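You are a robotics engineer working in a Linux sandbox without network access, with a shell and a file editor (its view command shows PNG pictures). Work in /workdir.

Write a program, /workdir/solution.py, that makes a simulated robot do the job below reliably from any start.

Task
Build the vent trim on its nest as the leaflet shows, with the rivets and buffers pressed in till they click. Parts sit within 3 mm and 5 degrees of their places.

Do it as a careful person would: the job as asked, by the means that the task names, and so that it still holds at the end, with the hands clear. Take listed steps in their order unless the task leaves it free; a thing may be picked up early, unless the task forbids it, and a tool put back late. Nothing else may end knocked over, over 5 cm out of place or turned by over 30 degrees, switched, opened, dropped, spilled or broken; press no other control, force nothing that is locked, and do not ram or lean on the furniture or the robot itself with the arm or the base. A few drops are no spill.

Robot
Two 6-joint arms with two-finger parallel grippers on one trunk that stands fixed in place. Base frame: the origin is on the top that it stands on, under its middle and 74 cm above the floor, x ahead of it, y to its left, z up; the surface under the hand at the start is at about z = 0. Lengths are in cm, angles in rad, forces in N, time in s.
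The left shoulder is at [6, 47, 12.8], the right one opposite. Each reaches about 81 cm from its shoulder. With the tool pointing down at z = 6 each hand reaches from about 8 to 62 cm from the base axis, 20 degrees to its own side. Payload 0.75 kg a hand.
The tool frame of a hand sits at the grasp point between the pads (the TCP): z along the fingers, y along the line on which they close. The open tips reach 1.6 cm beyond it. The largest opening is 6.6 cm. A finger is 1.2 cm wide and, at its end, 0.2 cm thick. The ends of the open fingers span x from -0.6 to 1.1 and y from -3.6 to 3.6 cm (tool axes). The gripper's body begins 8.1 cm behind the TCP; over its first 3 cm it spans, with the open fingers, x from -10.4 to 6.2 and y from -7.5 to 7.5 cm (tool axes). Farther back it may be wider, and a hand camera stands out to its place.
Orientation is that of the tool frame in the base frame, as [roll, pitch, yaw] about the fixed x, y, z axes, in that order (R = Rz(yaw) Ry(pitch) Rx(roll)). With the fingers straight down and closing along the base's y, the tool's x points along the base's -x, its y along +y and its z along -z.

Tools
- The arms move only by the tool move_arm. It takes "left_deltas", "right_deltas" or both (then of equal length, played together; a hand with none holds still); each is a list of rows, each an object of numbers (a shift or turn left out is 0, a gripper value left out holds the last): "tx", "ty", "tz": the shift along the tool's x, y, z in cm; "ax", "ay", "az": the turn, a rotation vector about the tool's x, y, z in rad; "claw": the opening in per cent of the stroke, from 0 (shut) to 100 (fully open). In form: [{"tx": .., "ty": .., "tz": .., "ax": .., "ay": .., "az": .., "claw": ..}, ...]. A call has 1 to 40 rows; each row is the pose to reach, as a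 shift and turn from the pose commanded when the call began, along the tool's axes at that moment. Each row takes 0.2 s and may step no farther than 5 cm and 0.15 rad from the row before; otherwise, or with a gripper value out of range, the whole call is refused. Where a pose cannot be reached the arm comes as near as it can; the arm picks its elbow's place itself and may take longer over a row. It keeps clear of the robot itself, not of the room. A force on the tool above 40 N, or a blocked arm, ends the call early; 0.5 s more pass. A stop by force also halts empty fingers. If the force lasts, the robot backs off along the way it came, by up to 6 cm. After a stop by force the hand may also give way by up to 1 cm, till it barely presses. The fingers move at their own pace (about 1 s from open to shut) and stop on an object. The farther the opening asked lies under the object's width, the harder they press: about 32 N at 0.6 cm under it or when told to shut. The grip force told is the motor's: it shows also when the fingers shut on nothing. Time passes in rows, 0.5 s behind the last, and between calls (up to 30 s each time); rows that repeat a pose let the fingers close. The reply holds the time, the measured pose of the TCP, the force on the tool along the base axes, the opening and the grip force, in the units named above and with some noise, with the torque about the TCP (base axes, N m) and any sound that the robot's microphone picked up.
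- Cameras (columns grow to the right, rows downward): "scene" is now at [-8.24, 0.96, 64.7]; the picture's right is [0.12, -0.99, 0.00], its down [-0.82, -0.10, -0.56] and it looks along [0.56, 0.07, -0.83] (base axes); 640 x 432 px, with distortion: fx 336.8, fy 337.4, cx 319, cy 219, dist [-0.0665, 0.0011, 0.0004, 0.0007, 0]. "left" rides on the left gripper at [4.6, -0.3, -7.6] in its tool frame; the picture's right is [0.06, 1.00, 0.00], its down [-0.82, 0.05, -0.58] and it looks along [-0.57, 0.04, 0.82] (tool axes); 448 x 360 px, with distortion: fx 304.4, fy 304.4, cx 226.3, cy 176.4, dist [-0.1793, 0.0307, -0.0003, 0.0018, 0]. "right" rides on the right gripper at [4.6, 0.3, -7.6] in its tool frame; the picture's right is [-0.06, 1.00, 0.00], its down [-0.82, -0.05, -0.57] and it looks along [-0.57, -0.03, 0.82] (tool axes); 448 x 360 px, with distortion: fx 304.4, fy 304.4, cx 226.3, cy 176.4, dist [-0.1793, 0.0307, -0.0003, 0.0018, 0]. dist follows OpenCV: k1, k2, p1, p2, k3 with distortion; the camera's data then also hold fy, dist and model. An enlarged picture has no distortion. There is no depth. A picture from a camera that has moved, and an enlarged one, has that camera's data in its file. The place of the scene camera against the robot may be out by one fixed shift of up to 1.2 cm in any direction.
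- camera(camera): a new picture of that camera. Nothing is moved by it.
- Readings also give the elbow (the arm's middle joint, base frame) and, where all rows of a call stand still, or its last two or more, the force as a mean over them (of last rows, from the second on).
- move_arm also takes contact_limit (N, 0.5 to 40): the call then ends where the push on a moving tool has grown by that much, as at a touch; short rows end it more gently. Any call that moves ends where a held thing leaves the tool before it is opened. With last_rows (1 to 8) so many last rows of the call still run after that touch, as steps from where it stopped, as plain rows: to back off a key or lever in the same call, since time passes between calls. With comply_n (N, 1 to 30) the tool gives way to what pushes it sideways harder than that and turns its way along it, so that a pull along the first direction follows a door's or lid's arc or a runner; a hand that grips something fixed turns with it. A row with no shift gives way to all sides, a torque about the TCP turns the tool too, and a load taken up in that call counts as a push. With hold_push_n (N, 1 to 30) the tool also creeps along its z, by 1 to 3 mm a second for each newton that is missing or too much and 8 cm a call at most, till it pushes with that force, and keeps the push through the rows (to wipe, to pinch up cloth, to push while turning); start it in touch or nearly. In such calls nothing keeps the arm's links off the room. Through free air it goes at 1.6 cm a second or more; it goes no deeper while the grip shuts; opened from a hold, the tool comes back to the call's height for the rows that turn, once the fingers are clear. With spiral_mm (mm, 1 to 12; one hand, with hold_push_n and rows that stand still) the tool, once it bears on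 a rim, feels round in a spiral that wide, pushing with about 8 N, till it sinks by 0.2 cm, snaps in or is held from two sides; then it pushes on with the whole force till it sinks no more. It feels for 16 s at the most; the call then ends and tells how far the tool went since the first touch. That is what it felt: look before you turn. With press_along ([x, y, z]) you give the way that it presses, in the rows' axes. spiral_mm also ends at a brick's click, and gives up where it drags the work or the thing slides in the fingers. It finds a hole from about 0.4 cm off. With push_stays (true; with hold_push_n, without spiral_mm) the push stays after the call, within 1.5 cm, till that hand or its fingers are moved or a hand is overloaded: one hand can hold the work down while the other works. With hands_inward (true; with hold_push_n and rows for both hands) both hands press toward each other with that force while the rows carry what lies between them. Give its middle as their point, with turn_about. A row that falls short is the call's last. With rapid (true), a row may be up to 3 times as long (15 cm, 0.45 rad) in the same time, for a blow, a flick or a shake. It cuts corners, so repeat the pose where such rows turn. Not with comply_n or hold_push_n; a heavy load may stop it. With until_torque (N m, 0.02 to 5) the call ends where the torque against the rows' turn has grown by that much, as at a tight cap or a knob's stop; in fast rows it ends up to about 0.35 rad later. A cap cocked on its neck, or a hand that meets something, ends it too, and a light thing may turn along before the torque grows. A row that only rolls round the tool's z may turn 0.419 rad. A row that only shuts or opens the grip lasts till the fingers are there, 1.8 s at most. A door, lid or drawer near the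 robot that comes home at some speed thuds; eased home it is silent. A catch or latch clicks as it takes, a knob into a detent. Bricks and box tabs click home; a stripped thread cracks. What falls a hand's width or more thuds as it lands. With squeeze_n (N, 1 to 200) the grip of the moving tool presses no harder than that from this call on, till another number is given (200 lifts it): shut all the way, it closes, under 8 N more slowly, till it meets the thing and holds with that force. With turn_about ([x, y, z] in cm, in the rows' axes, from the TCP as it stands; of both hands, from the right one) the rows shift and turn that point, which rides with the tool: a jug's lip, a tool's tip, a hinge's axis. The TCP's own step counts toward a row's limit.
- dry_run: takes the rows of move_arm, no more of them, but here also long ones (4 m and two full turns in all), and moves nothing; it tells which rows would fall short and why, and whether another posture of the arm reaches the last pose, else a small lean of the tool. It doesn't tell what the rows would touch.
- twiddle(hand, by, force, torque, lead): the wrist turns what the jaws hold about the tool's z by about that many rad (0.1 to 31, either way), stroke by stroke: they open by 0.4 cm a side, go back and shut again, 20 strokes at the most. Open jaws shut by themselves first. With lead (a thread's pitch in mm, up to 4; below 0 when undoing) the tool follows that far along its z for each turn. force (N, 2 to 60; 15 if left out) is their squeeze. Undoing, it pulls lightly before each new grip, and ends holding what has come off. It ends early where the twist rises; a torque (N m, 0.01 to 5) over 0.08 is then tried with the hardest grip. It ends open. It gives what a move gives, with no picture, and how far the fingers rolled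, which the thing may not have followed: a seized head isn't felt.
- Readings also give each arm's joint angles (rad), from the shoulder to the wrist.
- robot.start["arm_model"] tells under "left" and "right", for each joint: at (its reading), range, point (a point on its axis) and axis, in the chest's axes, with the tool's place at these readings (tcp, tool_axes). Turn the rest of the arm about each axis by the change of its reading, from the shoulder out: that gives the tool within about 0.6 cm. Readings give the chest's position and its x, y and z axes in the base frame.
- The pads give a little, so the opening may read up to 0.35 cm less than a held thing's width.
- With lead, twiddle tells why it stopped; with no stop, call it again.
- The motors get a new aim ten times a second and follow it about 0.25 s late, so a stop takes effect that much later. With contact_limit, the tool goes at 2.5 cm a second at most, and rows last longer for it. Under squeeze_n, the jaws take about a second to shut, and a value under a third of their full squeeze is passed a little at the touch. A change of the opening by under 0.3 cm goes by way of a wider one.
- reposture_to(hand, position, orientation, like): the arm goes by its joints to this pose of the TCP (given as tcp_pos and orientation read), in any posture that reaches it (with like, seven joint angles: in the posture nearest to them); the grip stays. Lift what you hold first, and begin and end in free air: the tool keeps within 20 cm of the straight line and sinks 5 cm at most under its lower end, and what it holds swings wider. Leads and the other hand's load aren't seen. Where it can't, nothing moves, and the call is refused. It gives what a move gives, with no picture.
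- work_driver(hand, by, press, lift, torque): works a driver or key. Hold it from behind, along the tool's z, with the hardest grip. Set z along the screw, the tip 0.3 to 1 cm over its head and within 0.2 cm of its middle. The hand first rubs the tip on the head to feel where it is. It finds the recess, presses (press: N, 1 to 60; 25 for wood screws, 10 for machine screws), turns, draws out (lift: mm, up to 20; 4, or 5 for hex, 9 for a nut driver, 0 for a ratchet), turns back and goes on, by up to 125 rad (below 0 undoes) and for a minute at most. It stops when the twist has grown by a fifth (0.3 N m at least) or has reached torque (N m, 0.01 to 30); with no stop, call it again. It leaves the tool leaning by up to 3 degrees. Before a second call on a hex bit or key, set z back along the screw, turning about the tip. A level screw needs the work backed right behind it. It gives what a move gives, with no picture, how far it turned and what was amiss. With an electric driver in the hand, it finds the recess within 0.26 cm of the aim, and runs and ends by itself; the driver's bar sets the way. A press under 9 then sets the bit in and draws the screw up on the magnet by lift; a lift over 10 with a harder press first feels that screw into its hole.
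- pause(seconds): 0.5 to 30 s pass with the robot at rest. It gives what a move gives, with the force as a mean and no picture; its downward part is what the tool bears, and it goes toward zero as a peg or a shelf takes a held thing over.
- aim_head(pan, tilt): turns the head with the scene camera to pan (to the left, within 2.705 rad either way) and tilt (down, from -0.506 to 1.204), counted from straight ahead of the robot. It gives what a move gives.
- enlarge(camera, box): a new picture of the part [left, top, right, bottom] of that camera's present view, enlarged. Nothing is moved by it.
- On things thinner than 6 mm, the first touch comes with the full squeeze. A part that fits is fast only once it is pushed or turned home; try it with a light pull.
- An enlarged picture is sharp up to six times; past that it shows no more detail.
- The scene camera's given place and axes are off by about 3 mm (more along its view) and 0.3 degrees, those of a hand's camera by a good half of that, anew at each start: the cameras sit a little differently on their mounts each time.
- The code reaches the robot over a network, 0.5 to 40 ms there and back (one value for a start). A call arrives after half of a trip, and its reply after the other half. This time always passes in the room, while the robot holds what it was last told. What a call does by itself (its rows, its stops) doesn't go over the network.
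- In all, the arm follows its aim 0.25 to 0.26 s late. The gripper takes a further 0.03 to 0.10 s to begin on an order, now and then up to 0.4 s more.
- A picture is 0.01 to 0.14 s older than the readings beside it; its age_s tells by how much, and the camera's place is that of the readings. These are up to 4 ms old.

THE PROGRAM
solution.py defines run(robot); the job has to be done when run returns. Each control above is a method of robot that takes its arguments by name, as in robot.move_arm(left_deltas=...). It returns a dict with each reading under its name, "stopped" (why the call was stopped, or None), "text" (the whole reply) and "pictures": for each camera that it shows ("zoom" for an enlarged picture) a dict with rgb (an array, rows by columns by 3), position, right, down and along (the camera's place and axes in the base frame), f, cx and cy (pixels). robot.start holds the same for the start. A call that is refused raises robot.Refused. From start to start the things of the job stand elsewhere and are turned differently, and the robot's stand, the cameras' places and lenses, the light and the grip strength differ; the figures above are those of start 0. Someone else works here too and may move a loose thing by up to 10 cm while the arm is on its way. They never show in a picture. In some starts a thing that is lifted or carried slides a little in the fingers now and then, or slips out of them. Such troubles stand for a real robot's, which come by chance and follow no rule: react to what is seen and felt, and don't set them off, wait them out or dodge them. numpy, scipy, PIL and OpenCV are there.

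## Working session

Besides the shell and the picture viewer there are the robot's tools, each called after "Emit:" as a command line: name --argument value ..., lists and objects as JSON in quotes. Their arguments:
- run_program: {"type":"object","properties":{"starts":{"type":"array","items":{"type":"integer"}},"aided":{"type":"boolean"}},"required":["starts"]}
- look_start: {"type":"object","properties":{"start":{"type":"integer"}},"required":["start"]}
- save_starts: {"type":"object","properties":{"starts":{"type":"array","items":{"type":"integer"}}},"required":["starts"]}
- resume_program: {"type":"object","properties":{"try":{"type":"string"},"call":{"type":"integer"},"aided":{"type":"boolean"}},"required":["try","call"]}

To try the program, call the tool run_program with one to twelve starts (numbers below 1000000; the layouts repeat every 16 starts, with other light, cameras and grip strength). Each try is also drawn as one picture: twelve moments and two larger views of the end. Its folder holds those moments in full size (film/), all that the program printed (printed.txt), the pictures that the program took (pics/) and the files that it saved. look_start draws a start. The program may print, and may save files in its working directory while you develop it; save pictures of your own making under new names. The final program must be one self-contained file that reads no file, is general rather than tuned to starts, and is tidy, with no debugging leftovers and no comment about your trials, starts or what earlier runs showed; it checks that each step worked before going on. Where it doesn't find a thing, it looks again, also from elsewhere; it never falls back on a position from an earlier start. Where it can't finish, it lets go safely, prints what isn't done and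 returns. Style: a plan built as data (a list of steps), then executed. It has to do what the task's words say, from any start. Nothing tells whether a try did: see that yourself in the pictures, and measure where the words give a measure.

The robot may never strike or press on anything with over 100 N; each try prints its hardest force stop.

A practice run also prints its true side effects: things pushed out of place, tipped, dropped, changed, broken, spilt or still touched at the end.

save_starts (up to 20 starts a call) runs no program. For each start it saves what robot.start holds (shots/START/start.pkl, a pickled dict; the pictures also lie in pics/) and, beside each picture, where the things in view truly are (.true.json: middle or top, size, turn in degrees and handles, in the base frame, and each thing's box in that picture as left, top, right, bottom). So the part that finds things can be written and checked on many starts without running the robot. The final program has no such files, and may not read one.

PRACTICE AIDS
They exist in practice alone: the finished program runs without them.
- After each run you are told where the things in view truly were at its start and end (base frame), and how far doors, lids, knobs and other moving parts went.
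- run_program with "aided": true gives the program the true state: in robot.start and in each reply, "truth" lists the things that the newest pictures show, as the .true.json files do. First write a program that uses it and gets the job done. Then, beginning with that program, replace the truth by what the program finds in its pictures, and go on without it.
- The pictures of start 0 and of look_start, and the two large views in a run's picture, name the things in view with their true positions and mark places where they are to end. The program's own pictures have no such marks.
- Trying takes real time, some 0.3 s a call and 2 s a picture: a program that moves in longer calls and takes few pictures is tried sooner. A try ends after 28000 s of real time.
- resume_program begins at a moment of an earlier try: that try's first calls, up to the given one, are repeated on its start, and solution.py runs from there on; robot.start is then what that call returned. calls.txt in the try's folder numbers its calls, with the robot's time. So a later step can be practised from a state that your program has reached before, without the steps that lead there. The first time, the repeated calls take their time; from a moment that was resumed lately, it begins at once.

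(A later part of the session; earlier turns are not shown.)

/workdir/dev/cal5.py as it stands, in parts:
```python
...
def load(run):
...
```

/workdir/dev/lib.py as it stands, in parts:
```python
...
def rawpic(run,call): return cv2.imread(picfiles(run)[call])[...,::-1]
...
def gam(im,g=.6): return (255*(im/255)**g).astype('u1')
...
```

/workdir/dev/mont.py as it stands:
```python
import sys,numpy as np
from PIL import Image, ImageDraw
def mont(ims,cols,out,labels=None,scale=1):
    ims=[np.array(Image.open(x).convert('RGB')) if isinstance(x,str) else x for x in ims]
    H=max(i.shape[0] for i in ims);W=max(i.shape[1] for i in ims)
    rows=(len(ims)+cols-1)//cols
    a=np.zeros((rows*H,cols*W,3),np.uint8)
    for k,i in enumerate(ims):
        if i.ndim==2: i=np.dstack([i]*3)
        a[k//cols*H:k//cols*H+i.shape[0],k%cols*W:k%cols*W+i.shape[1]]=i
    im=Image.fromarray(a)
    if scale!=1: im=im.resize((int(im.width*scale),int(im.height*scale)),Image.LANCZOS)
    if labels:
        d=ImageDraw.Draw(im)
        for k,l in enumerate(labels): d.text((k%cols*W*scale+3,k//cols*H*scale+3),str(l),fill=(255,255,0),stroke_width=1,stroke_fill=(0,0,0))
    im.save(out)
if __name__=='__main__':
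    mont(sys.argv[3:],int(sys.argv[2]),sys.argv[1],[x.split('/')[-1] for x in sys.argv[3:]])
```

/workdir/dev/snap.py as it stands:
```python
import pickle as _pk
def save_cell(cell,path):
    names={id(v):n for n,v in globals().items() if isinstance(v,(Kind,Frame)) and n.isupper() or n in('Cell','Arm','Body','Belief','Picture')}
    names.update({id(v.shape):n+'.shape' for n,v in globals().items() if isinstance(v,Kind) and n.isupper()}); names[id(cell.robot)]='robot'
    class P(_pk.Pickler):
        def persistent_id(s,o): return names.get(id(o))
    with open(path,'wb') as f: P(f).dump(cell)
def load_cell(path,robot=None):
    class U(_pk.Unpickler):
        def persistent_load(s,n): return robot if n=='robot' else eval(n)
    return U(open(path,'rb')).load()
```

```bash
cd /workdir/dev; cat mock.txt | cut -c9-330; for s in 70 77 78 67 69 71 75 76; do tail -1 ../runs/021_start$s/out.txt; done; echo 78; grep "ADOPT.*vane\|TROUBLE\|== overview\|=====\|patch \[ 2[2-5]\.[0-9 ]* -4[5-8]" ../runs/021_start78/out.txt | cut -c1-150 | head -40
```

```text
011_start32/cell1.pkl  caL-5/0.7 loR10/0.7 loR5/0.6 shL6/0.7 shR5/0.6 riL0/0.9 clL10/0.9 riR17/0.9 riR17/0.8 riL17/0.9 riR25/1.0 riR17/0.9 riR11/2.4L17/0.9 buR-28/0.8 buR-32/1.1 rows 2049 11s
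012_start33/cell1.pkl  caL-5/0.7 loR5/0.7 loR5/0.6 shL-5/0.5 shR20/1.0 riL-5/0.8 clL10/0.9 riR17/0.8 riR17/0.8 riR17/0.9 riL21/0.9 riR17/0.9 riR15(w0.7)/3.9R21/0.9 buR-28/0.8 buR-28/1.0 rows 2030 30s
012_start34/cell1.pkl  caL-5/0.7 loR20/1.1 loR5/0.7 shL30/1.4 shR5/0.6 riL-5/0.8 clL-4/0.8 riR17/0.8 riR13/0.9 riR17/1.0 riR25/1.4 riR7/2.3R21/0.8 riR11/2.4L21/0.8 buR-28/0.8 buR-2/2.6L26/1.0 rows 2117 51s
013_start35/cell1.pkl  caL10/0.9 loR10/0.7 loR30/1.3 shR25/1.2 shR5/0.5 riL-5/0.8 clL10/0.9 riR17/0.9 riR17/0.8 riR25/0.9 riR25/1.1 riR17/0.9 riR15(w0.7)/3.5R21/0.9 buR-28/0.8 buL-28/0.9 rows 2003 44s
015_start36/cell1.pkl  caL10/0.8 loR10/0.7 loR5/0.7 shR25/1.3 shR0/0.9 riL-5/0.8 clR10/1.0 riR13/0.9 riR17/0.9 riR13/1.0 riR25/1.2 riR11/2.4R17/0.8 riL-15/2.4L17/0.8 buR-28/0.8 buR-32/1.0 rows 2141 57s
015_start37/cell1.pkl  caL5/0.8 loR10/0.7 loR0/1.2 shL5/0.5 shR5/0.6 riL5/0.9 clL-10/0.9 riR21/0.9 riR13/0.8 riR17/0.9 riR21/1.4 riR17/1.2 riR17/1.3 buR-28/0.8 buL-28/0.8 rows 1990 15s
016_start38/cell1.pkl  caL10/0.9 loR10/0.7 loR5/0.7 shL-10/0.8 shR5/0.7 riL-5/0.8 clL10/0.9 riR17/0.9 riR17/0.9 riR13/1.0 riR29/2.1 riR-15(w0.7)/3.6R17/0.8 - buR-28/0.8 buL-28/0.8 rows 1808 31s
016_start39/cell1.pkl  caL-0/0.7 loR5/2.0L-0/0.5 loR35/1.6 shL0/0.5 shL-5/0.6 riL-5/0.7 clL-10/1.0 riR13/0.8 riR13/0.9 riR25/1.1 riR21/2.4 riR7/2.4R17/0.9 riR11/2.6L17/0.8 buR-28/1.0 buR-34/3.9L26/1.0 rows 2291 83s
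016_start40/cell1.pkl  caL30/1.4 loR5/0.5 loR5/0.6 shR-0/0.6 shR10/0.7 riL-15/1.1 clR5/0.8 riR21/0.9 riR21/0.8 riR17/0.9 riR21/1.0 riR17/1.0 riR-7/2.4R21/0.8 buR-28/0.7 buR30/1.2 rows 1981 37s
016_start41/cell1.pkl  caL-5/0.9 loR5/0.5 loR4/0.7 shR10/0.7 shR5/0.5 riL-5/0.9 clR5/0.8 riR17/0.9 riR17/0.9 riR17/0.9 riR13/1.3 riR11/2.2R21/0.8 riR-3/2.4R21/0.8 buR-28/0.7 buR-32/1.7 rows 1899 120s
018_start42/cell1.pkl  caL-5/0.8 loR10/0.7 loR0/0.6 shR25/1.2 shR5/0.6 riL-5/0.8 clL10/0.9 riR17/0.9 riR17/0.9 riR25/1.0 riR21/1.5 riR17/1.1 riR-23/3.4L17/0.9 buR-28/0.9 buR38/1.8 rows 1959 28s
018_start43/cell1.pkl  caL-5/0.7 loR10/0.7 loR5/0.6 shL5/0.6 shR5/0.5 riL-5/0.8 clL10/0.9 riR17/0.9 riR13/0.9 riR25/1.0 riR25/1.2 riR13/1.6 riR-0(w0.7)/3.6L21/0.9 buR-28/0.8 buR-32/1.0 rows 2049 28s
018_start44/cell1.pkl  caL-5/0.7 loR10/0.7 loR5/0.6 shR25/1.2 shR10/0.7 riL-5/0.8 clR10/0.9 riR5/0.7 riR17/0.8 riR17/0.9 riL25/1.1 riR3/2.5R21/0.8 riR-35/3.6R21/0.9 buR-28/0.8 buR-28/1.1 rows 2015 27s
018_start45/cell1.pkl  caL-15/1.0 loR5/0.5 loR5/0.5 shR5/0.6 shR-0/0.5 riL-20/1.2 clR-5/0.8 riR21/0.8 riR21/0.8 riR21/0.9 riR21/1.0 riR17/1.1 riR21/7.2 buR-28/0.7 buR-28/0.8 rows 1817 34s
018_start46/cell1.pkl  caL10/0.9 loR0/0.5 loR5/0.5 shR5/0.6 shR5/0.6 riL-5/0.9 clR-6/0.7 riR21/0.8 riR21/0.9 riR21/1.7 riR-11/2.5L17/0.9 riR-48(w0.6)/4.5R17/0.8 ri[no hand can bring the rivet to its place @[ 15. -39.]] buR-28/0.7 buR-28/0.8 rows 1941 79s
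018_start47/cell1.pkl  caL15/0.9 loR0/0.5 loR-5/0.6 shR5/0.6 shR-5/0.6 riL15/1.1 clR4/0.8 riR5/0.6 riR21/0.8 riR17/0.8 riR21/0.9 riR17/0.9 riR21/0.9 buR-28/0.7 buR-28/0.9 rows 1817 24s
[807 1118/1686] END wait 1080
[738 1018/1644] END wait 1049
[1501 1198/2342] END wait 1273
[810 815/1770] END wait 770
[824 1158/1697] END wait 1103
[863 1238/1860] END wait 1194
[796 1150/1727] END wait 1136
[875 1205/1814] END wait 1137
78
[25 14/80]   ADOPT long vane ['s'] 0.85 [ 47.68 -36.92  -0.  ] tilt 0.0 yaw 13.9 | err [ 0.48  0.08 -0.06] tilt 0
[27 14/101]   ADOPT long vane ['s'] 0.75 [  4.62 -16.63  -0.06] tilt 2.4 yaw 70.3 | err [ 0.43 -0.21 -0.12] tilt 0
[28 14/120]   ADOPT short vane ['s'] 0.81 [ 48.83 -12.03  -0.  ] tilt 0.0 yaw 0.4 | err [ 0.33  0.17 -0.06] tilt 0
[29 14/129]   ADOPT long vane ['s'] 0.77 [ 24.59 -47.19  -0.  ] tilt 0.0 yaw 35.4 | err [-22.61 -10.19  -0.06] tilt 0
[29 14/130]   patch [ 24.27 -46.63] w 55.6 ['long vane']
[149 237/522] ===== carrier on the nest's pins
[225 343/691] TROUBLE the carrier does not go into its seat
[236 362/719] ===== carrier on the nest's pins
[271 399/762] ===== carrier on the nest's pins
[271 399/762] ===== long vane in a middle pocket
[309 451/822] ===== long vane in a middle pocket
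[309 451/822] ===== long vane in a middle pocket
[340 495/880] ===== long vane in a middle pocket
[340 495/880] ===== short vane in an outer pocket
[383 562/977] ===== short vane in an outer pocket
[383 562/977] ===== short vane in an outer pocket
[383 562/977] == overview
[641 781/1338] TROUBLE no hand can look there
[641 781/1338] TROUBLE no hand can look there
[874 942/1584] TROUBLE no short vane is to be found
[874 942/1584] ===== short vane in an outer pocket
[874 942/1584] == overview
[1000 1036/1755]   ADOPT short vane ['r', 's'] 0.59 [30.46  1.96  3.44] tilt 0.0 yaw 90.3 | err [-0.84  0.06  1.68] tilt 0
[1006 1054/1768] TROUBLE the short vane is not where it should be
[1006 1054/1768] ===== short vane in an outer pocket
[1010 1058/1782] == overview
[1131 1184/1976] TROUBLE no short vane is to be found
[1131 1184/1976] ===== short vane in an outer pocket
[1131 1184/1976] == overview
[1194 1198/2046] TROUBLE no short vane is to be found
[1194 1198/2046] ===== short vane in an outer pocket
[1194 1198/2046] == overview
[1255 1198/2112] TROUBLE no short vane is to be found
[1255 1198/2112] ===== short vane in an outer pocket
[1255 1198/2112] == overview
[1316 1198/2172] TROUBLE no short vane is to be found
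[1316 1198/2172] ===== short vane in an outer pocket
[1316 1198/2172] == overview
[1377 1198/2229] TROUBLE no short vane is to be found
[1377 1198/2229] ===== short vane in an outer pocket
```

```bash
cd /workdir/dev; grep -n "TROUBLE" ../runs/021_start67/out.txt | head -1; awk '/=====/{f=1} f' ../runs/021_start67/out.txt | head -50 | cut -c1-180; ls ../runs/021_start67/film
```

```text
205:[147 244/503] TROUBLE stopped in row 14 (left hand): the held thing left the tool; the commanded pose is now the measured one
[131 217/480] ===== carrier on the nest's pins
[131 217/480] == plan carrier cost 0.9 left w 2.3 lean 10 at [27.06 41.5   0.  ] tilt 0.0 yaw -75.5 
[131 217/480] == pick
[132 220/481]    sync r moved [ 0.05  0.02 -0.01] 3.0s sag [-1. -0.  0.  1.  1. -1.]
[133 224/483]   move r 17 to [ 27.   -46.97  24.  ] lean -14 miss [ 0.01  0.11 -0.16] 2.7 mrad F [ 0.2 -0.7 -0.3] w 6.6
[134 225/484]    sync l moved [-0.08 -0.03  0.02] 0.8s sag [ 1.  1.  0.  0. -1.  1.]
[135 226/484]   grip l (3.6999999999999997,) w 3.7 F 0.0
[136 232/487]   move l 28 to [30.79 42.46  3.84] lean 10 miss [-0.15 -0.03  0.06] 5.2 mrad F [ 1.1  0.5 -0.7] w 3.7
[137 232/489]    see l carrier3 sup 0.76 seen 82 chi 3.4 d [-0.05  0.02  0.04] [27.07 41.5   0.  ] tilt 0.0 yaw -75.5 | err [ 0.37 -0.8   0.  ] tilt 0
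[137 232/489]   examined carrier 0.76 [27.07 41.5   0.  ] tilt 0.0 yaw -75.5 | err [ 0.37 -0.8   0.  ] tilt 0
[138 234/490]   move l 4 to [30.8  42.46  2.14] lean 10 miss [-0.14 -0.04  0.06] 1.9 mrad F [-0.2 -1.3 -0.3] w 3.0
[139 234/491]    see l carrier3 sup 0.78 seen 64 chi 0.4 d [0.   0.01 0.  ] [27.07 41.5   0.  ] tilt 0.0 yaw -75.5 | err [ 0.37 -0.8   0.  ] tilt 0
[139 234/491]   examined carrier 0.78 [27.07 41.5   0.  ] tilt 0.0 yaw -75.5 | err [ 0.37 -0.8   0.  ] tilt 0
[140 236/493]   move l 4 to [30.79 42.46  0.34] lean 10 miss [-0.01 -0.04  0.  ] 1.5 mrad F [ 0.3 -0.6 -1.6] w 3.0
[141 236/494]    see l carrier3 sup 0.76 seen 47 chi 1.2 d [0.01 0.01 0.01] [27.07 41.5   0.  ] tilt 0.0 yaw -75.5 | err [ 0.37 -0.8   0.  ] tilt 0
[141 236/494]   examined carrier 0.76 [27.07 41.5   0.  ] tilt 0.0 yaw -75.5 | err [ 0.37 -0.8   0.  ] tilt 0
[142 237/495]   grip l (0.0,) w 2.28 F 23.1
[143 239/497]   move l 6 to [30.77 42.43  3.84] lean 10 miss [-0.2  -0.06  0.02] 4.4 mrad F [-2.1 -0.1 -1.7] w 2.28
[144 239/498]    see l carrier3 sup 0.87 seen 43 chi 0.4 d [-0.02  0.01  0.  ] [26.82 41.47  3.51] tilt 0.1 yaw -76.0 | err [ 0.32 -0.83  0.01] tilt 0
[144 239/498]   examined carrier 0.87 [26.82 41.47  3.51] tilt 0.1 yaw -76.0 | err [ 0.32 -0.83  0.01] tilt 0
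[144 239/498] == seat_part
[145 240/499]    sync l moved [0.02 0.07 0.01] 1.0s sag [ 0.  4. -3.  0. -1.  1.]
[146 244/503]    TEXT stopped in row 14 (left hand): the held thing left the tool; the commanded pose is now the measured one
[147 244/503]    sync l moved [-0.11  0.18 -0.04] 0.7s sag [0. 0. 0. 0. 0. 0.]
[147 244/503] TROUBLE stopped in row 14 (left hand): the held thing left the tool; the commanded pose is now the measured one
[147 244/503]   move l 15 to [41.05 -0.04  5.02] lean 10 miss [-1.69  6.9   0.19] 47.1 mrad F [-1.3  2.4 -1.9] w 0.0
[147 244/503] == recover
[148 245/504]   grip l (0.0,) w 0.0 F 17.8
[148 245/504] ===== carrier on the nest's pins
[148 245/504] == inspect
[149 246/505]    sync l moved [ 0.   -0.01  0.01] 0.8s sag [0. 0. 0. 0. 0. 0.]
[150 249/506]   move l 10 to [42.75 13.99 29.75] lean 29 miss [-0.2   0.06  0.12] 3.5 mrad F [-2.6  1.5 -3.6] w 6.6
[152 249/526] == overview
[153 258/530]    sync l moved [ 0.03 -0.    0.11] 9.1s sag [ 0.  1. -1. -0. -0. -0.]
[155 267/535]   move l 39 to [27. 47. 24.] lean -14 miss [-0.07 -0.03  0.03] 4.1 mrad F [0.9 0.  0.4] w 6.6
[156 267/536]    see s rivet holder2 sup 0.80 seen 70 chi 0.3 d [ 0.01  0.   -0.  ] [ 41.38 -29.16   0.01] tilt 0.0 yaw -103.1 | err [-0.32 -0.96 -0.01] tilt 0
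[156 267/536]   examined rivet holder 0.80 [ 41.38 -29.16   0.01] tilt 0.0 yaw -103.1 | err [-0.32 -0.96 -0.01] tilt 0
[157 267/537]    see s rim4 sup 0.78 seen 93 chi 1.6 d [-0.02  0.   -0.02] [52.78 32.71 -0.  ] tilt 0.0 yaw -115.4 | err [ 0.28 -1.09 -0.07] tilt 0
[157 267/537]   examined rim 0.78 [52.78 32.71 -0.  ] tilt 0.0 yaw -115.4 | err [ 0.28 -1.09 -0.07] tilt 0
[158 267/538]    see s closing bar6 sup 0.78 seen 49 chi 0.4 d [ 0.01 -0.01  0.  ] [21.12  6.98  0.  ] tilt 0.0 yaw 85.4 | err [ 0.02 -0.82 -0.06] tilt 0
[158 267/538]   examined closing bar 0.78 [21.12  6.98  0.  ] tilt 0.0 yaw 85.4 | err [ 0.02 -0.82 -0.06] tilt 0
[159 267/539]    see s long vane5 sup 0.82 seen 43 chi 0.4 d [-0.01 -0.   -0.01] [51.08  0.38 -0.  ] tilt 0.0 yaw 167.3 | err [-0.02 -1.12 -0.06] tilt 0
[159 267/539]   examined long vane 0.82 [51.08  0.38 -0.  ] tilt 0.0 yaw 167.3 | err [-0.02 -1.12 -0.06] tilt 0
[160 267/539]    see s long vane7 sup 0.80 seen 49 chi 0.1 d [0. 0. 0.] [ 27.33 -38.31  -0.  ] tilt 0.0 yaw 43.0 | err [-0.47 -0.91 -0.06] tilt 0
[160 267/539]   examined long vane 0.80 [ 27.33 -38.31  -0.  ] tilt 0.0 yaw 43.0 | err [-0.47 -0.91 -0.06] tilt 0
[161 267/540]    see s short vane8 sup 0.84 seen 38 chi 0.3 d [ 0.01 -0.01 -0.  ] [ 29.01 -24.64  -0.  ] tilt 0.0 yaw 23.5 | err [-0.29 -0.84 -0.06] tilt 0
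[161 267/540]   examined short vane 0.84 [ 29.01 -24.64  -0.  ] tilt 0.0 yaw 23.5 | err [-0.29 -0.84 -0.06] tilt 0
[162 267/542]    see s short vane9 sup 0.74 seen 38 chi 0.1 d [-0.   -0.01 -0.  ] [ 38.58 -49.06  -0.  ] tilt 0.0 yaw 62.1 | err [-0.52 -0.96 -0.06] tilt 0
[162 267/542]    see s short vane9 sup 0.75 seen 38 chi 0.0 d [-0.01 -0.   -0.  ] [ 38.57 -49.05  -0.  ] tilt 0.1 yaw 62.1 | err [-0.53 -0.96 -0.06] tilt 0
[162 267/542]   examined short vane 0.74 [ 38.58 -49.06  -0.  ] tilt 0.0 yaw 62.1 | err [-0.52 -0.96 -0.06] tilt 0
00_0s.png
01_57s.png
02_125s.png
03_267s.png
04_500s.png
05_637s.png
06_825s.png
07_863s.png
08_917s.png
09_973s.png
10_990s.png
11_1016s.png
```

```bash
cd /workdir/dev; export OMP_NUM_THREADS=1 OPENBLAS_NUM_THREADS=1; cat > t.py <<'E'
from lib import *
ims=[];L=[]
for r,cs in (('021_start67',(151,152,171)),('021_start78',(28,29))):
    for c in cs: ims.append(gam(rawpic(r,c))); L.append(r[-2:]+' %d'%c)
ims+=glob.glob('../runs/021_start78/ov/0029_*'); L+=['ov']
mont(ims,3,'/tmp/a.png',L,1)
E
python3 t.py; awk -F'[][ ]' '$2>=160 && $2<=236' ../runs/021_start78/out.txt | grep -v "nest0\|sync\|examined" | cut -c1-170 | head -70
```

```text
[160 257/534]   move l 3 to [ 3.76 21.21  0.34] lean 10 miss [-0.   -0.02  0.04] 3.7 mrad F [-0.3 -0.3 -0.9] w 3.0
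[161 257/535]    see l carrier3 sup 0.74 seen 47 chi 0.4 d [ 0.   -0.01  0.01] [ 5.06 24.84  0.  ] tilt 0.0 yaw 160.3 | err [0.06 0.04 0.  ] tilt 0
[161 257/535]    see l carrier3 sup 0.72 seen 48 chi 0.2 d [-0.02 -0.05  0.01] [ 5.04 24.79  0.  ] tilt 0.0 yaw 160.5 | err [ 0.04 -0.01  0.  ] tilt 0
[161 257/536]    see l carrier3 sup 0.73 seen 47 chi 0.2 d [-0.03 -0.04  0.02] [ 5.03 24.79  0.01] tilt 0.0 yaw 160.5 | err [ 0.03 -0.01  0.01] tilt 0
[162 258/537]   grip l (0.0,) w 2.29 F 25.3
[163 260/539]   move l 6 to [ 3.77 21.19  3.88] lean 10 miss [ 0.05  0.15 -0.25] 7.7 mrad F [ 0.3  0.7 -2.2] w 2.29
[164 260/540]    see l carrier3 sup 0.70 seen 44 chi 0.8 d [ 0.02 -0.03  0.01] [ 5.12 24.93  3.28] tilt 0.5 yaw 160.3 | err [ 0.12 -0.08 -0.02] tilt 0
[164 260/540]    see l carrier3 sup 0.74 seen 44 chi 0.8 d [ 0.07 -0.05 -0.11] [ 5.18 24.91  3.16] tilt 0.9 yaw 160.4 | err [ 0.17 -0.09 -0.14] tilt 0
[164 260/541]    see l carrier3 sup 0.74 seen 45 chi 0.2 d [ 0.08 -0.05 -0.12] [ 5.18 24.91  3.15] tilt 1.0 yaw 160.4 | err [ 0.17 -0.1  -0.15] tilt 0
[164 260/541] == seat_part
[166 266/547]   move l 18 to [36.25 -3.97  5.18] lean 11 miss [ 0.18  0.01 -0.11] 4.4 mrad F [ 1.2 -1.7 -2. ] w 2.29
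[170 266/551]    see l carrier3 sup 0.83 seen 44 chi 1.6 d [-0.02  0.02 -0.01] [32.61 -3.91  4.55] tilt 0.2 yaw -89.9 | err [ 0.11  0.18 -0.15] tilt 0
[170 266/552]    see s carrier3 sup 0.81 seen 178 chi 7.6 d [ 0.01 -0.11  0.18] [32.62 -4.02  4.72] tilt 0.4 yaw -89.9 | err [0.12 0.09 0.02] tilt 0
[170 266/552]    see r carrier3 sup 0.77 seen 160 chi 1.7 d [ 0.03 -0.01 -0.05] [32.63 -4.02  4.7 ] tilt 0.3 yaw -89.9 | err [0.13 0.08 0.  ] tilt 0
[171 269/555]   move l 4 to [36.26 -3.92  3.75] lean 10 miss [-0.06 -0.11 -0.05] 5.4 mrad F [-3.2  3.7 -2.6] w 2.29
[175 269/559]    see l carrier3 sup 0.82 seen 44 chi 0.6 d [-0.01  0.    0.  ] [32.34 -3.95  3.35] tilt 0.3 yaw -89.9 | err [0.15 0.14 0.05] tilt 0
[175 269/559]    see s carrier3 sup 0.81 seen 178 chi 0.4 d [ 0.   -0.01  0.  ] [32.34 -3.96  3.35] tilt 0.3 yaw -90.0 | err [0.15 0.14 0.05] tilt 0
[175 269/559]    see r carrier3 sup 0.74 seen 157 chi 0.0 d [-0.  0.  0.] [32.34 -3.95  3.35] tilt 0.3 yaw -90.0 | err [0.15 0.14 0.05] tilt 0
[175 269/559]   misfit carrier 0.15 0.11
[176 277/566]   move l 31 to [36.26 -3.92  1.55] lean 10 miss [ 0.14 -0.12  1.3 ] 15.3 mrad F [-0.9  0.9  9.3] w 2.33
[180 277/570]    see l carrier3 sup 0.53 seen 45 chi 2.0 d [0.02 0.1  0.01] [32.55 -3.97  2.52] tilt 0.8 yaw -89.7 | err [ 0.15  0.14 -0.39] tilt 6
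[180 277/570]    MISS scene carrier sup 0.28 seen 177 | err [ 0.15  0.14 -0.39] tilt 6
[180 277/571]    MISS right carrier sup 0.27 seen 159 | err [ 0.15  0.14 -0.39] tilt 6
[180 277/571]    see l carrier3 sup 0.59 seen 40 chi 1.2 d [0.01 0.12 0.09] [32.54 -3.94  2.59] tilt 0.5 yaw -89.7 | err [ 0.15  0.15 -0.31] tilt 6
[180 277/571]    MISS scene carrier sup 0.29 seen 176 | err [ 0.15  0.15 -0.31] tilt 6
[180 277/572]    MISS right carrier sup 0.26 seen 159 | err [ 0.15  0.15 -0.31] tilt 6
[180 277/572]    see l carrier3 sup 0.64 seen 41 chi 3.0 d [-0.02  0.13  0.18] [32.51 -3.94  2.68] tilt 2.0 yaw -89.8 | err [ 0.14  0.15 -0.22] tilt 6
[180 277/573]    see s carrier3 sup 0.76 seen 176 chi 16.3 d [-0.04 -0.05  0.31] [32.47 -3.99  2.99] tilt 5.4 yaw -89.7 | err [0.15 0.11 0.08] tilt 6
[180 277/573]    see r carrier3 sup 0.73 seen 157 chi 0.4 d [-0.    0.01  0.01] [32.47 -3.99  2.99] tilt 5.5 yaw -89.7 | err [0.15 0.11 0.09] tilt 6
[180 277/573]   misfit carrier 0.27 2.54
[181 282/576]   move l 7 to [36.37 -4.06  4.95] lean 11 miss [ 0.07 -0.13 -0.2 ] 4.1 mrad F [ 3.8 -4.  -0.6] w 2.29
[182 283/578]   move l 4 to [36.32 -3.98  3.62] lean 11 miss [-0.01 -0.19 -0.33] 5.6 mrad F [ 3.3 -6.9 -1.4] w 2.29
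[186 283/583]    see l carrier3 sup 0.63 seen 41 chi 0.7 d [-0.01  0.    0.  ] [32.4  -4.04  3.05] tilt 0.2 yaw -90.0 | err [0.21 0.16 0.25] tilt 4
[186 283/583]    MISS scene carrier sup 0.37 seen 170 | err [0.21 0.16 0.25] tilt 4
[186 283/584]    MISS right carrier sup 0.30 seen 157 | err [0.21 0.16 0.25] tilt 4
[186 283/584]    see l carrier3 sup 0.67 seen 41 chi 0.4 d [-0.01 -0.01  0.03] [32.4  -4.05  3.09] tilt 0.1 yaw -89.9 | err [0.2  0.15 0.29] tilt 4
[186 283/585]    MISS scene carrier sup 0.39 seen 170 | err [0.2  0.15 0.29] tilt 4
[186 283/585]    MISS right carrier sup 0.32 seen 157 | err [0.2  0.15 0.29] tilt 4
[186 283/586]    see l carrier3 sup 0.72 seen 41 chi 2.7 d [ 0.02  0.03 -0.11] [32.43 -4.02  2.95] tilt 1.6 yaw -89.9 | err [0.2  0.18 0.14] tilt 4
[186 283/586]    see s carrier3 sup 0.77 seen 170 chi 7.1 d [ 0.02 -0.04 -0.06] [32.45 -4.06  2.89] tilt 3.6 yaw -90.0 | err [0.19 0.14 0.09] tilt 4
[186 283/586]    see r carrier3 sup 0.75 seen 157 chi 1.1 d [ 0.01 -0.   -0.02] [32.46 -4.06  2.87] tilt 3.8 yaw -89.9 | err [0.2  0.14 0.07] tilt 4
[186 283/586]   misfit carrier 0.23 1.04
[187 292/593]   move l 31 to [36.28 -3.97  1.33] lean 11 miss [ 0.05 -0.13  1.37] 13.1 mrad F [-6.6 10.3  9.3] w 2.29
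[191 292/597]    see l carrier3 sup 0.60 seen 40 chi 3.7 d [0.02 0.12 0.04] [32.46 -3.94  2.58] tilt 0.5 yaw -89.7 | err [ 0.16  0.06 -0.22] tilt 3
[191 292/597]    MISS scene carrier sup 0.35 seen 174 | err [ 0.16  0.06 -0.22] tilt 3
[191 292/598]    MISS right carrier sup 0.35 seen 158 | err [ 0.16  0.06 -0.22] tilt 3
[191 292/598]    see l carrier3 sup 0.66 seen 39 chi 1.6 d [0.01 0.09 0.15] [32.46 -3.96  2.69] tilt 0.6 yaw -89.8 | err [ 0.16  0.03 -0.11] tilt 3
[191 292/598]    see s carrier3 sup 0.74 seen 172 chi 20.4 d [-0.01 -0.01  0.17] [32.44 -3.97  2.86] tilt 2.6 yaw -89.7 | err [0.18 0.03 0.06] tilt 3
[191 292/598]    see r carrier3 sup 0.71 seen 161 chi 1.7 d [-0.01  0.01  0.02] [32.43 -3.97  2.88] tilt 2.9 yaw -89.8 | err [0.17 0.03 0.08] tilt 3
[191 292/598]    see l carrier3 sup 0.75 seen 40 chi 3.0 d [-0.01  0.1   0.23] [32.43 -3.96  2.78] tilt 2.0 yaw -89.8 | err [ 0.16  0.03 -0.02] tilt 3
[191 292/598]    see s carrier3 sup 0.80 seen 174 chi 2.8 d [-0.01 -0.    0.1 ] [32.42 -3.97  2.88] tilt 3.1 yaw -89.7 | err [0.17 0.03 0.08] tilt 3
[191 292/599]    see r carrier3 sup 0.74 seen 162 chi 0.2 d [0.01 0.   0.  ] [32.42 -3.96  2.89] tilt 3.2 yaw -89.8 | err [0.17 0.04 0.09] tilt 3
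[191 292/599]   misfit carrier 0.13 2.11
[192 297/602]   move l 7 to [36.31 -4.11  4.79] lean 12 miss [-0.07  0.05 -0.17] 8.5 mrad F [-0.5  1.5 -3.3] w 2.29
[193 299/604]   move l 4 to [36.31 -4.05  3.4 ] lean 12 miss [ 0.08 -0.05 -0.11] 5.2 mrad F [ 0.8 -0.7 -2.4] w 2.29
[197 299/608]    see l carrier3 sup 0.74 seen 39 chi 1.3 d [-0.01  0.   -0.  ] [32.45 -3.94  3.28] tilt 0.2 yaw -89.9 | err [0.15 0.05 0.18] tilt 2
[197 299/608]    MISS scene carrier sup 0.49 seen 170 | err [0.15 0.05 0.18] tilt 2
[197 299/608]    MISS right carrier sup 0.41 seen 157 | err [0.15 0.05 0.18] tilt 2
[197 299/609]    see l carrier3 sup 0.79 seen 40 chi 0.8 d [-0.01  0.    0.  ] [32.45 -3.94  3.28] tilt 0.2 yaw -89.7 | err [0.15 0.06 0.18] tilt 2
[197 299/609]    see s carrier3 sup 0.73 seen 170 chi 8.0 d [ 0.    0.   -0.07] [32.46 -3.94  3.21] tilt 1.2 yaw -89.8 | err [0.14 0.06 0.11] tilt 2
[197 299/610]    see r carrier3 sup 0.70 seen 159 chi 2.8 d [ 0.01 -0.   -0.02] [32.47 -3.94  3.19] tilt 1.5 yaw -89.8 | err [0.15 0.06 0.09] tilt 2
[197 299/610]    see l carrier3 sup 0.82 seen 40 chi 1.1 d [ 0.    0.   -0.06] [32.46 -3.94  3.22] tilt 1.0 yaw -89.7 | err [0.14 0.06 0.12] tilt 2
[197 299/611]    see s carrier3 sup 0.81 seen 169 chi 1.2 d [ 0.01 -0.   -0.03] [32.47 -3.94  3.19] tilt 1.7 yaw -89.8 | err [0.15 0.06 0.09] tilt 2
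[197 299/611]    see r carrier3 sup 0.74 seen 159 chi 0.3 d [ 0.  0. -0.] [32.48 -3.94  3.19] tilt 1.8 yaw -89.8 | err [0.15 0.06 0.09] tilt 2
[197 299/611]   misfit carrier 0.07 0.42
[198 308/617]   move l 31 to [36.3  -4.06  1.18] lean 12 miss [-0.03 -0.09  0.33] 6.9 mrad F [-2.8  2.9 -0.7] w 2.29
[202 308/621]    see l carrier3 sup 0.67 seen 39 chi 2.4 d [-0.01  0.06  0.04] [32.36 -3.89  1.56] tilt 0.0 yaw -89.7 | err [0.16 0.11 0.16] tilt 2
[202 308/621]    see s carrier3 sup 0.73 seen 170 chi 7.1 d [-0.01 -0.02 -0.05] [32.36 -3.91  1.52] tilt 0.9 yaw -89.8 | err [0.15 0.09 0.12] tilt 2
[202 308/622]    see r carrier3 sup 0.64 seen 157 chi 3.3 d [ 0.02 -0.01 -0.04] [32.38 -3.91  1.49] tilt 1.2 yaw -89.8 | err [0.16 0.09 0.09] tilt 2
[202 308/623]    see l carrier3 sup 0.70 seen 39 chi 0.4 d [-0.01  0.05  0.09] [32.36 -3.91  1.61] tilt 0.2 yaw -89.7 | err [0.16 0.09 0.21] tilt 2
```

View /tmp/a.png

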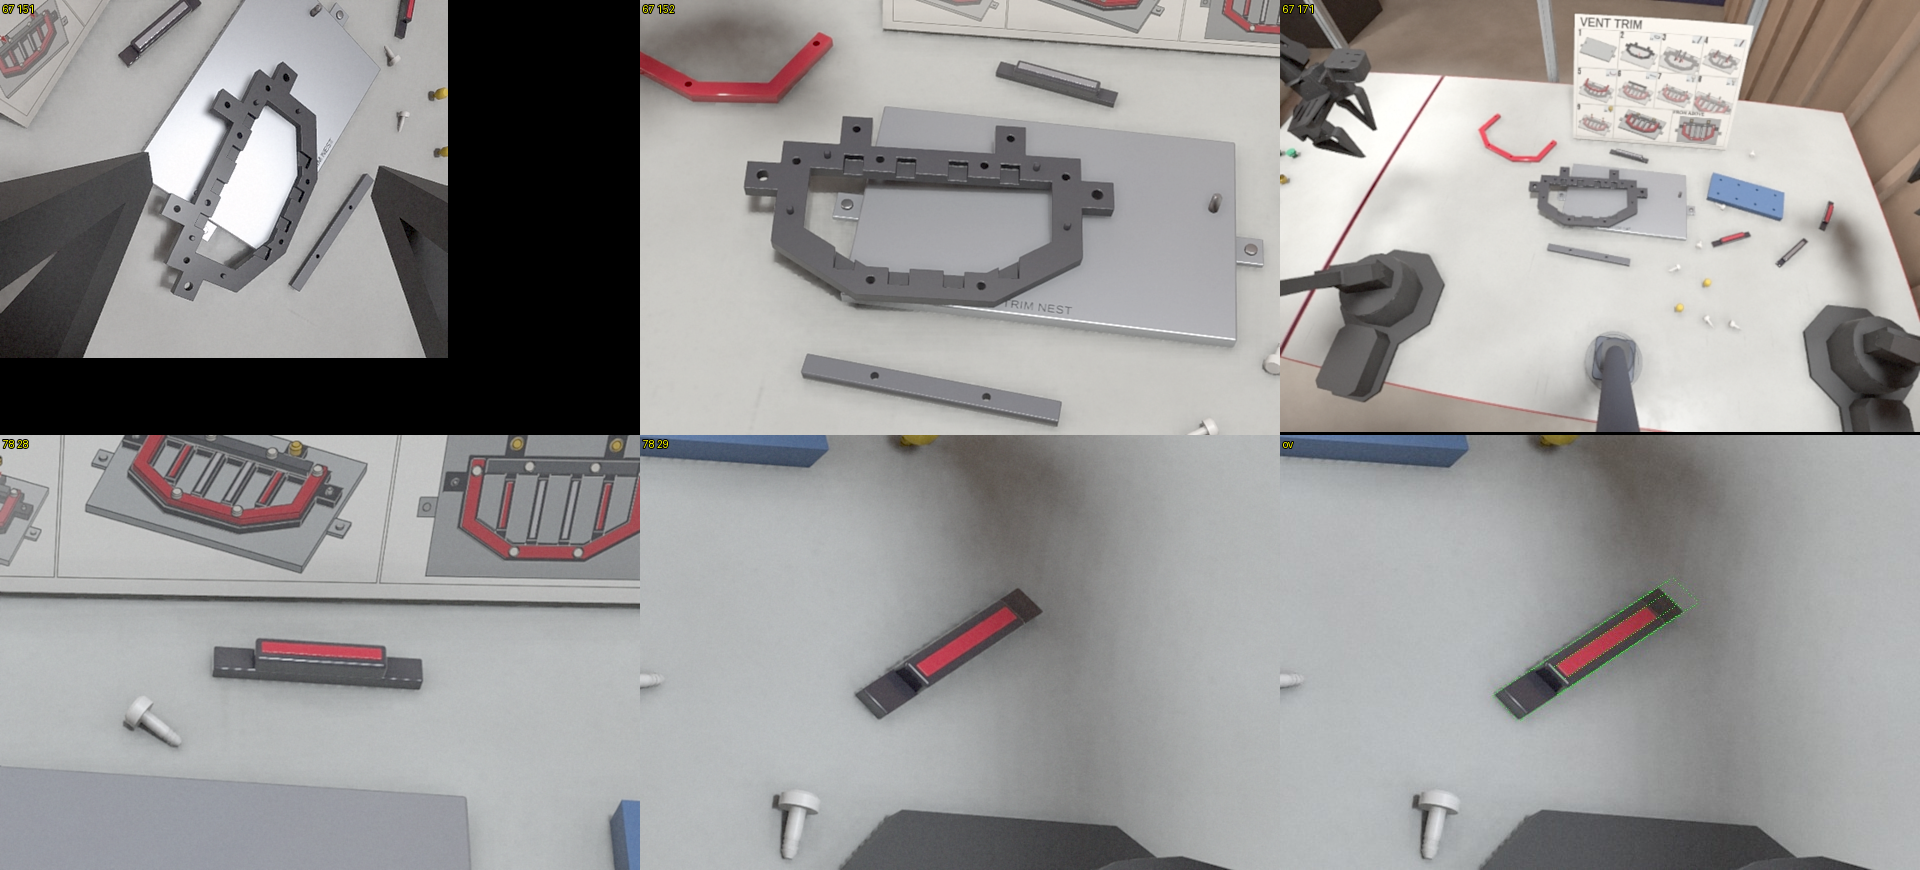

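```bash
cd /workdir/dev; export OMP_NUM_THREADS=1 OPENBLAS_NUM_THREADS=1; for s in 70 69 75; do grep -B3 -A12 "TROUBLE" ../runs/021_start$s/out.txt | grep "examined\|TROUBLE\|==\|ADOPT"| cut -c1-160 | head -7; done; echo; awk -F'[][ ]' '$2>=202 && $2<=272' ../runs/021_start78/out.txt | grep "misfit\|move l 31\|examined\|==" | cut -c1-170 | head -40; python3 -c "
import json;print(json.load(open('/workdir/shots/0/pics/000_scene.true.json'))['things'][3])"; cat > t.py <<'E'
from lib import *
for i in range(16):
    TR=json.load(open('/workdir/shots/%d/pics/000_scene.true.json'%i))['things']; print(i,sorted({(t['name'],str(t.get('colour',t.get('color')))) for t in TR if 'vane' in t['name'] or 'rim' in t['name']})) if i<1 else 0
ims=[];L=[]
for n in range(32,48):
    for f in sorted(glob.glob('../runs/*start%d/ov/*vane_new.jpg'%n))[-4:]:
        im=cv2.imread(f)[...,::-1]; h,w=im.shape[:2]; ims.append(im[h//2-130:h//2+130,w//2-130:w//2+130]); L.append(str(n))
mont(ims,16,'/tmp/a.png',L,.45)
E
python3 t.py
```

```text
[170 276/533]   examined long vane 0.06 [ 26.11 -39.73   0.04] tilt 1.7 yaw 115.6 | err [-4.9   6.09 -0.02] tilt 0
[170 276/533] TROUBLE the long vane is not where it should be
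[170 276/533] == recover
[171 279/534] ===== long vane in a middle pocket
[171 279/534] == plan long vane cost 0.8 right w 1.4 lean 10 at [  8.85 -28.73   0.  ] tilt 0.0 yaw 41.1 
[171 279/534] == pick
[174 284/538]   examined long vane 0.77 [  8.84 -28.72   0.  ] tilt 0.0 yaw 41.1 | err [ 0.34  0.08 -0.06] tilt 0
[136 235/492]   examined carrier 0.10 [26.11 35.82  0.  ] tilt 0.0 yaw -85.2 | err [2.31 4.72 0.  ] tilt 0
[136 235/492] TROUBLE the carrier is not where it should be
[136 235/492] == recover
[137 237/494] ===== carrier on the nest's pins
[137 237/494] == inspect
[141 246/505] == overview
[144 253/508]   examined rivet holder 0.97 [ 42.29 -29.14   0.  ] tilt 0.0 yaw -90.1 | err [ 0.29 -0.14 -0.01] tilt 0
[319 506/836]   examined rim 0.32 [46.61 39.45  0.  ] tilt 0.0 yaw 96.8 | err [-1.79 -7.65 -0.06] tilt 0
[319 506/836] TROUBLE the rim is not where it should be
[319 506/836] == recover
[320 509/838] ===== rim on the carrier
[320 509/838] == inspect
[324 512/846] == overview
[327 523/851]   examined rivet holder 0.95 [ 41.57 -29.11   0.  ] tilt 0.0 yaw 90.2 | err [-0.43 -0.11 -0.01] tilt 0

[202 308/625]   examined carrier 0.68 [32.38 -3.91  1.49] tilt 1.2 yaw -89.8 | err [0.16 0.09 0.09] tilt 2
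[202 308/625]   misfit carrier 0.08 0.47
[208 314/638]   examined carrier 0.77 [32.49 -4.1   3.52] tilt 0.5 yaw -89.7 | err [0.18 0.11 0.02] tilt 1
[208 314/638]   misfit carrier 0.21 0.24
[209 322/645]   move l 31 to [36.29 -4.11  1.09] lean 12 miss [ 0.01 -0.06  0.39] 1.6 mrad F [ 2.3 -1.2  5.3] w 2.29
[213 322/655]   examined carrier 0.72 [32.39 -3.96  1.53] tilt 0.2 yaw -89.8 | err [0.19 0.04 0.03] tilt 0
[213 322/655]   misfit carrier 0.06 0.39
[219 329/668]   examined carrier 0.78 [32.53 -3.95  3.3 ] tilt 0.2 yaw -89.8 | err [0.13 0.05 0.1 ] tilt 0
[219 329/668]   misfit carrier 0.13 0.14
[220 338/675]   move l 31 to [36.27 -4.12  1.07] lean 12 miss [-0.01 -0.06  0.39] 6.3 mrad F [-1.5  1.7 -0.4] w 2.29
[224 338/687]   examined carrier 0.68 [32.36 -3.93  1.72] tilt 1.8 yaw -89.8 | err [0.19 0.06 0.02] tilt 2
[224 338/687]   misfit carrier 0.07 0.91
[225 343/691] == recover
[227 346/694] == lay_aside
[227 346/702] == put_down
[230 356/712]   examined carrier 0.77 [32.07 20.03  4.25] tilt 1.7 yaw -179.4 | err [0.07 0.11 0.05] tilt 2
[231 359/714] == release
[236 362/719]   examined carrier 0.76 [31.98 19.87  0.01] tilt 0.0 yaw -179.8 | err [0.08 0.07 0.01] tilt 0
[236 362/719] ===== carrier on the nest's pins
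[236 362/719] == plan carrier cost 0.8 left w 2.3 lean 10 at [31.98 19.87  0.01] tilt 0.0 yaw -179.8 
[236 362/719] == pick
[239 365/721]   examined carrier 0.76 [31.98 19.86  0.01] tilt 0.0 yaw -179.8 | err [0.08 0.06 0.01] tilt 0
[241 367/723]   examined carrier 0.80 [31.98 19.86  0.01] tilt 0.0 yaw -179.8 | err [0.08 0.06 0.01] tilt 0
[246 374/727]   examined carrier 0.70 [31.98 19.86  0.01] tilt 0.0 yaw -179.8 | err [0.08 0.06 0.01] tilt 0
[249 378/730]   examined carrier 0.78 [32.04 19.98  3.45] tilt 0.6 yaw -179.7 | err [0.14 0.07 0.05] tilt 0
[249 378/730] == seat_part
[255 383/739]   examined carrier 0.80 [32.52 -4.02  4.52] tilt 0.1 yaw -89.7 | err [0.12 0.07 0.02] tilt 0
[260 386/744]   examined carrier 0.79 [32.63 -4.05  3.57] tilt 0.5 yaw -89.5 | err [0.22 0.05 0.07] tilt 1
[260 386/744]   misfit carrier 0.31 0.30
[261 394/750]   move l 31 to [36.27 -4.07  1.39] lean 10 miss [-0.   -0.07  0.14] 5.2 mrad F [0.  0.9 0.6] w 2.26
[265 394/754]   examined carrier 0.81 [32.4  -3.95  1.32] tilt 0.4 yaw -89.8 | err [0.21 0.05 0.02] tilt 0
[265 394/754]   misfit carrier 0.04 0.22
[266 396/756] == release
[271 399/762]   examined carrier 0.84 [32.38 -3.91  1.23] tilt 0.1 yaw -89.8 | err [0.18 0.09 0.03] tilt 0
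[271 399/762] ===== carrier on the nest's pins
[271 399/762]   misfit carrier 0.06 0.07
[271 399/762] ===== long vane in a middle pocket
[271 399/763] == plan long vane cost 0.5 right w 1.4 lean -0 at [ 47.51 -36.93   0.01] tilt 0.0 yaw 13.7 
[271 399/763] == pick
{'name': 'short vane', 'centre': [34.8, -36.9, 0.8], 'size': [1.4, 9.6, 1.5], 'yaw': 5.0, 'tilt': 0, 'foot_top_z': [0.0, 1.5], 'box': [488, 238, 532, 247]}
0 [('long vane', 'None'), ('red rim', 'None'), ('short vane', 'None'), ('trim carrier', 'None')]Traceback (most recent call last):
  File "/workdir/dev/t.py", line 8, in <module>
    mont(ims,16,'/tmp/a.png',L,.45)
    ~~~~^^^^^^^^^^^^^^^^^^^^^^^^^^^
  File "/workdir/dev/mont.py", line 5, in mont
    H=max(i.shape[0] for i in ims);W=max(i.shape[1] for i in ims)
ValueError: max() iterable argument is empty
```

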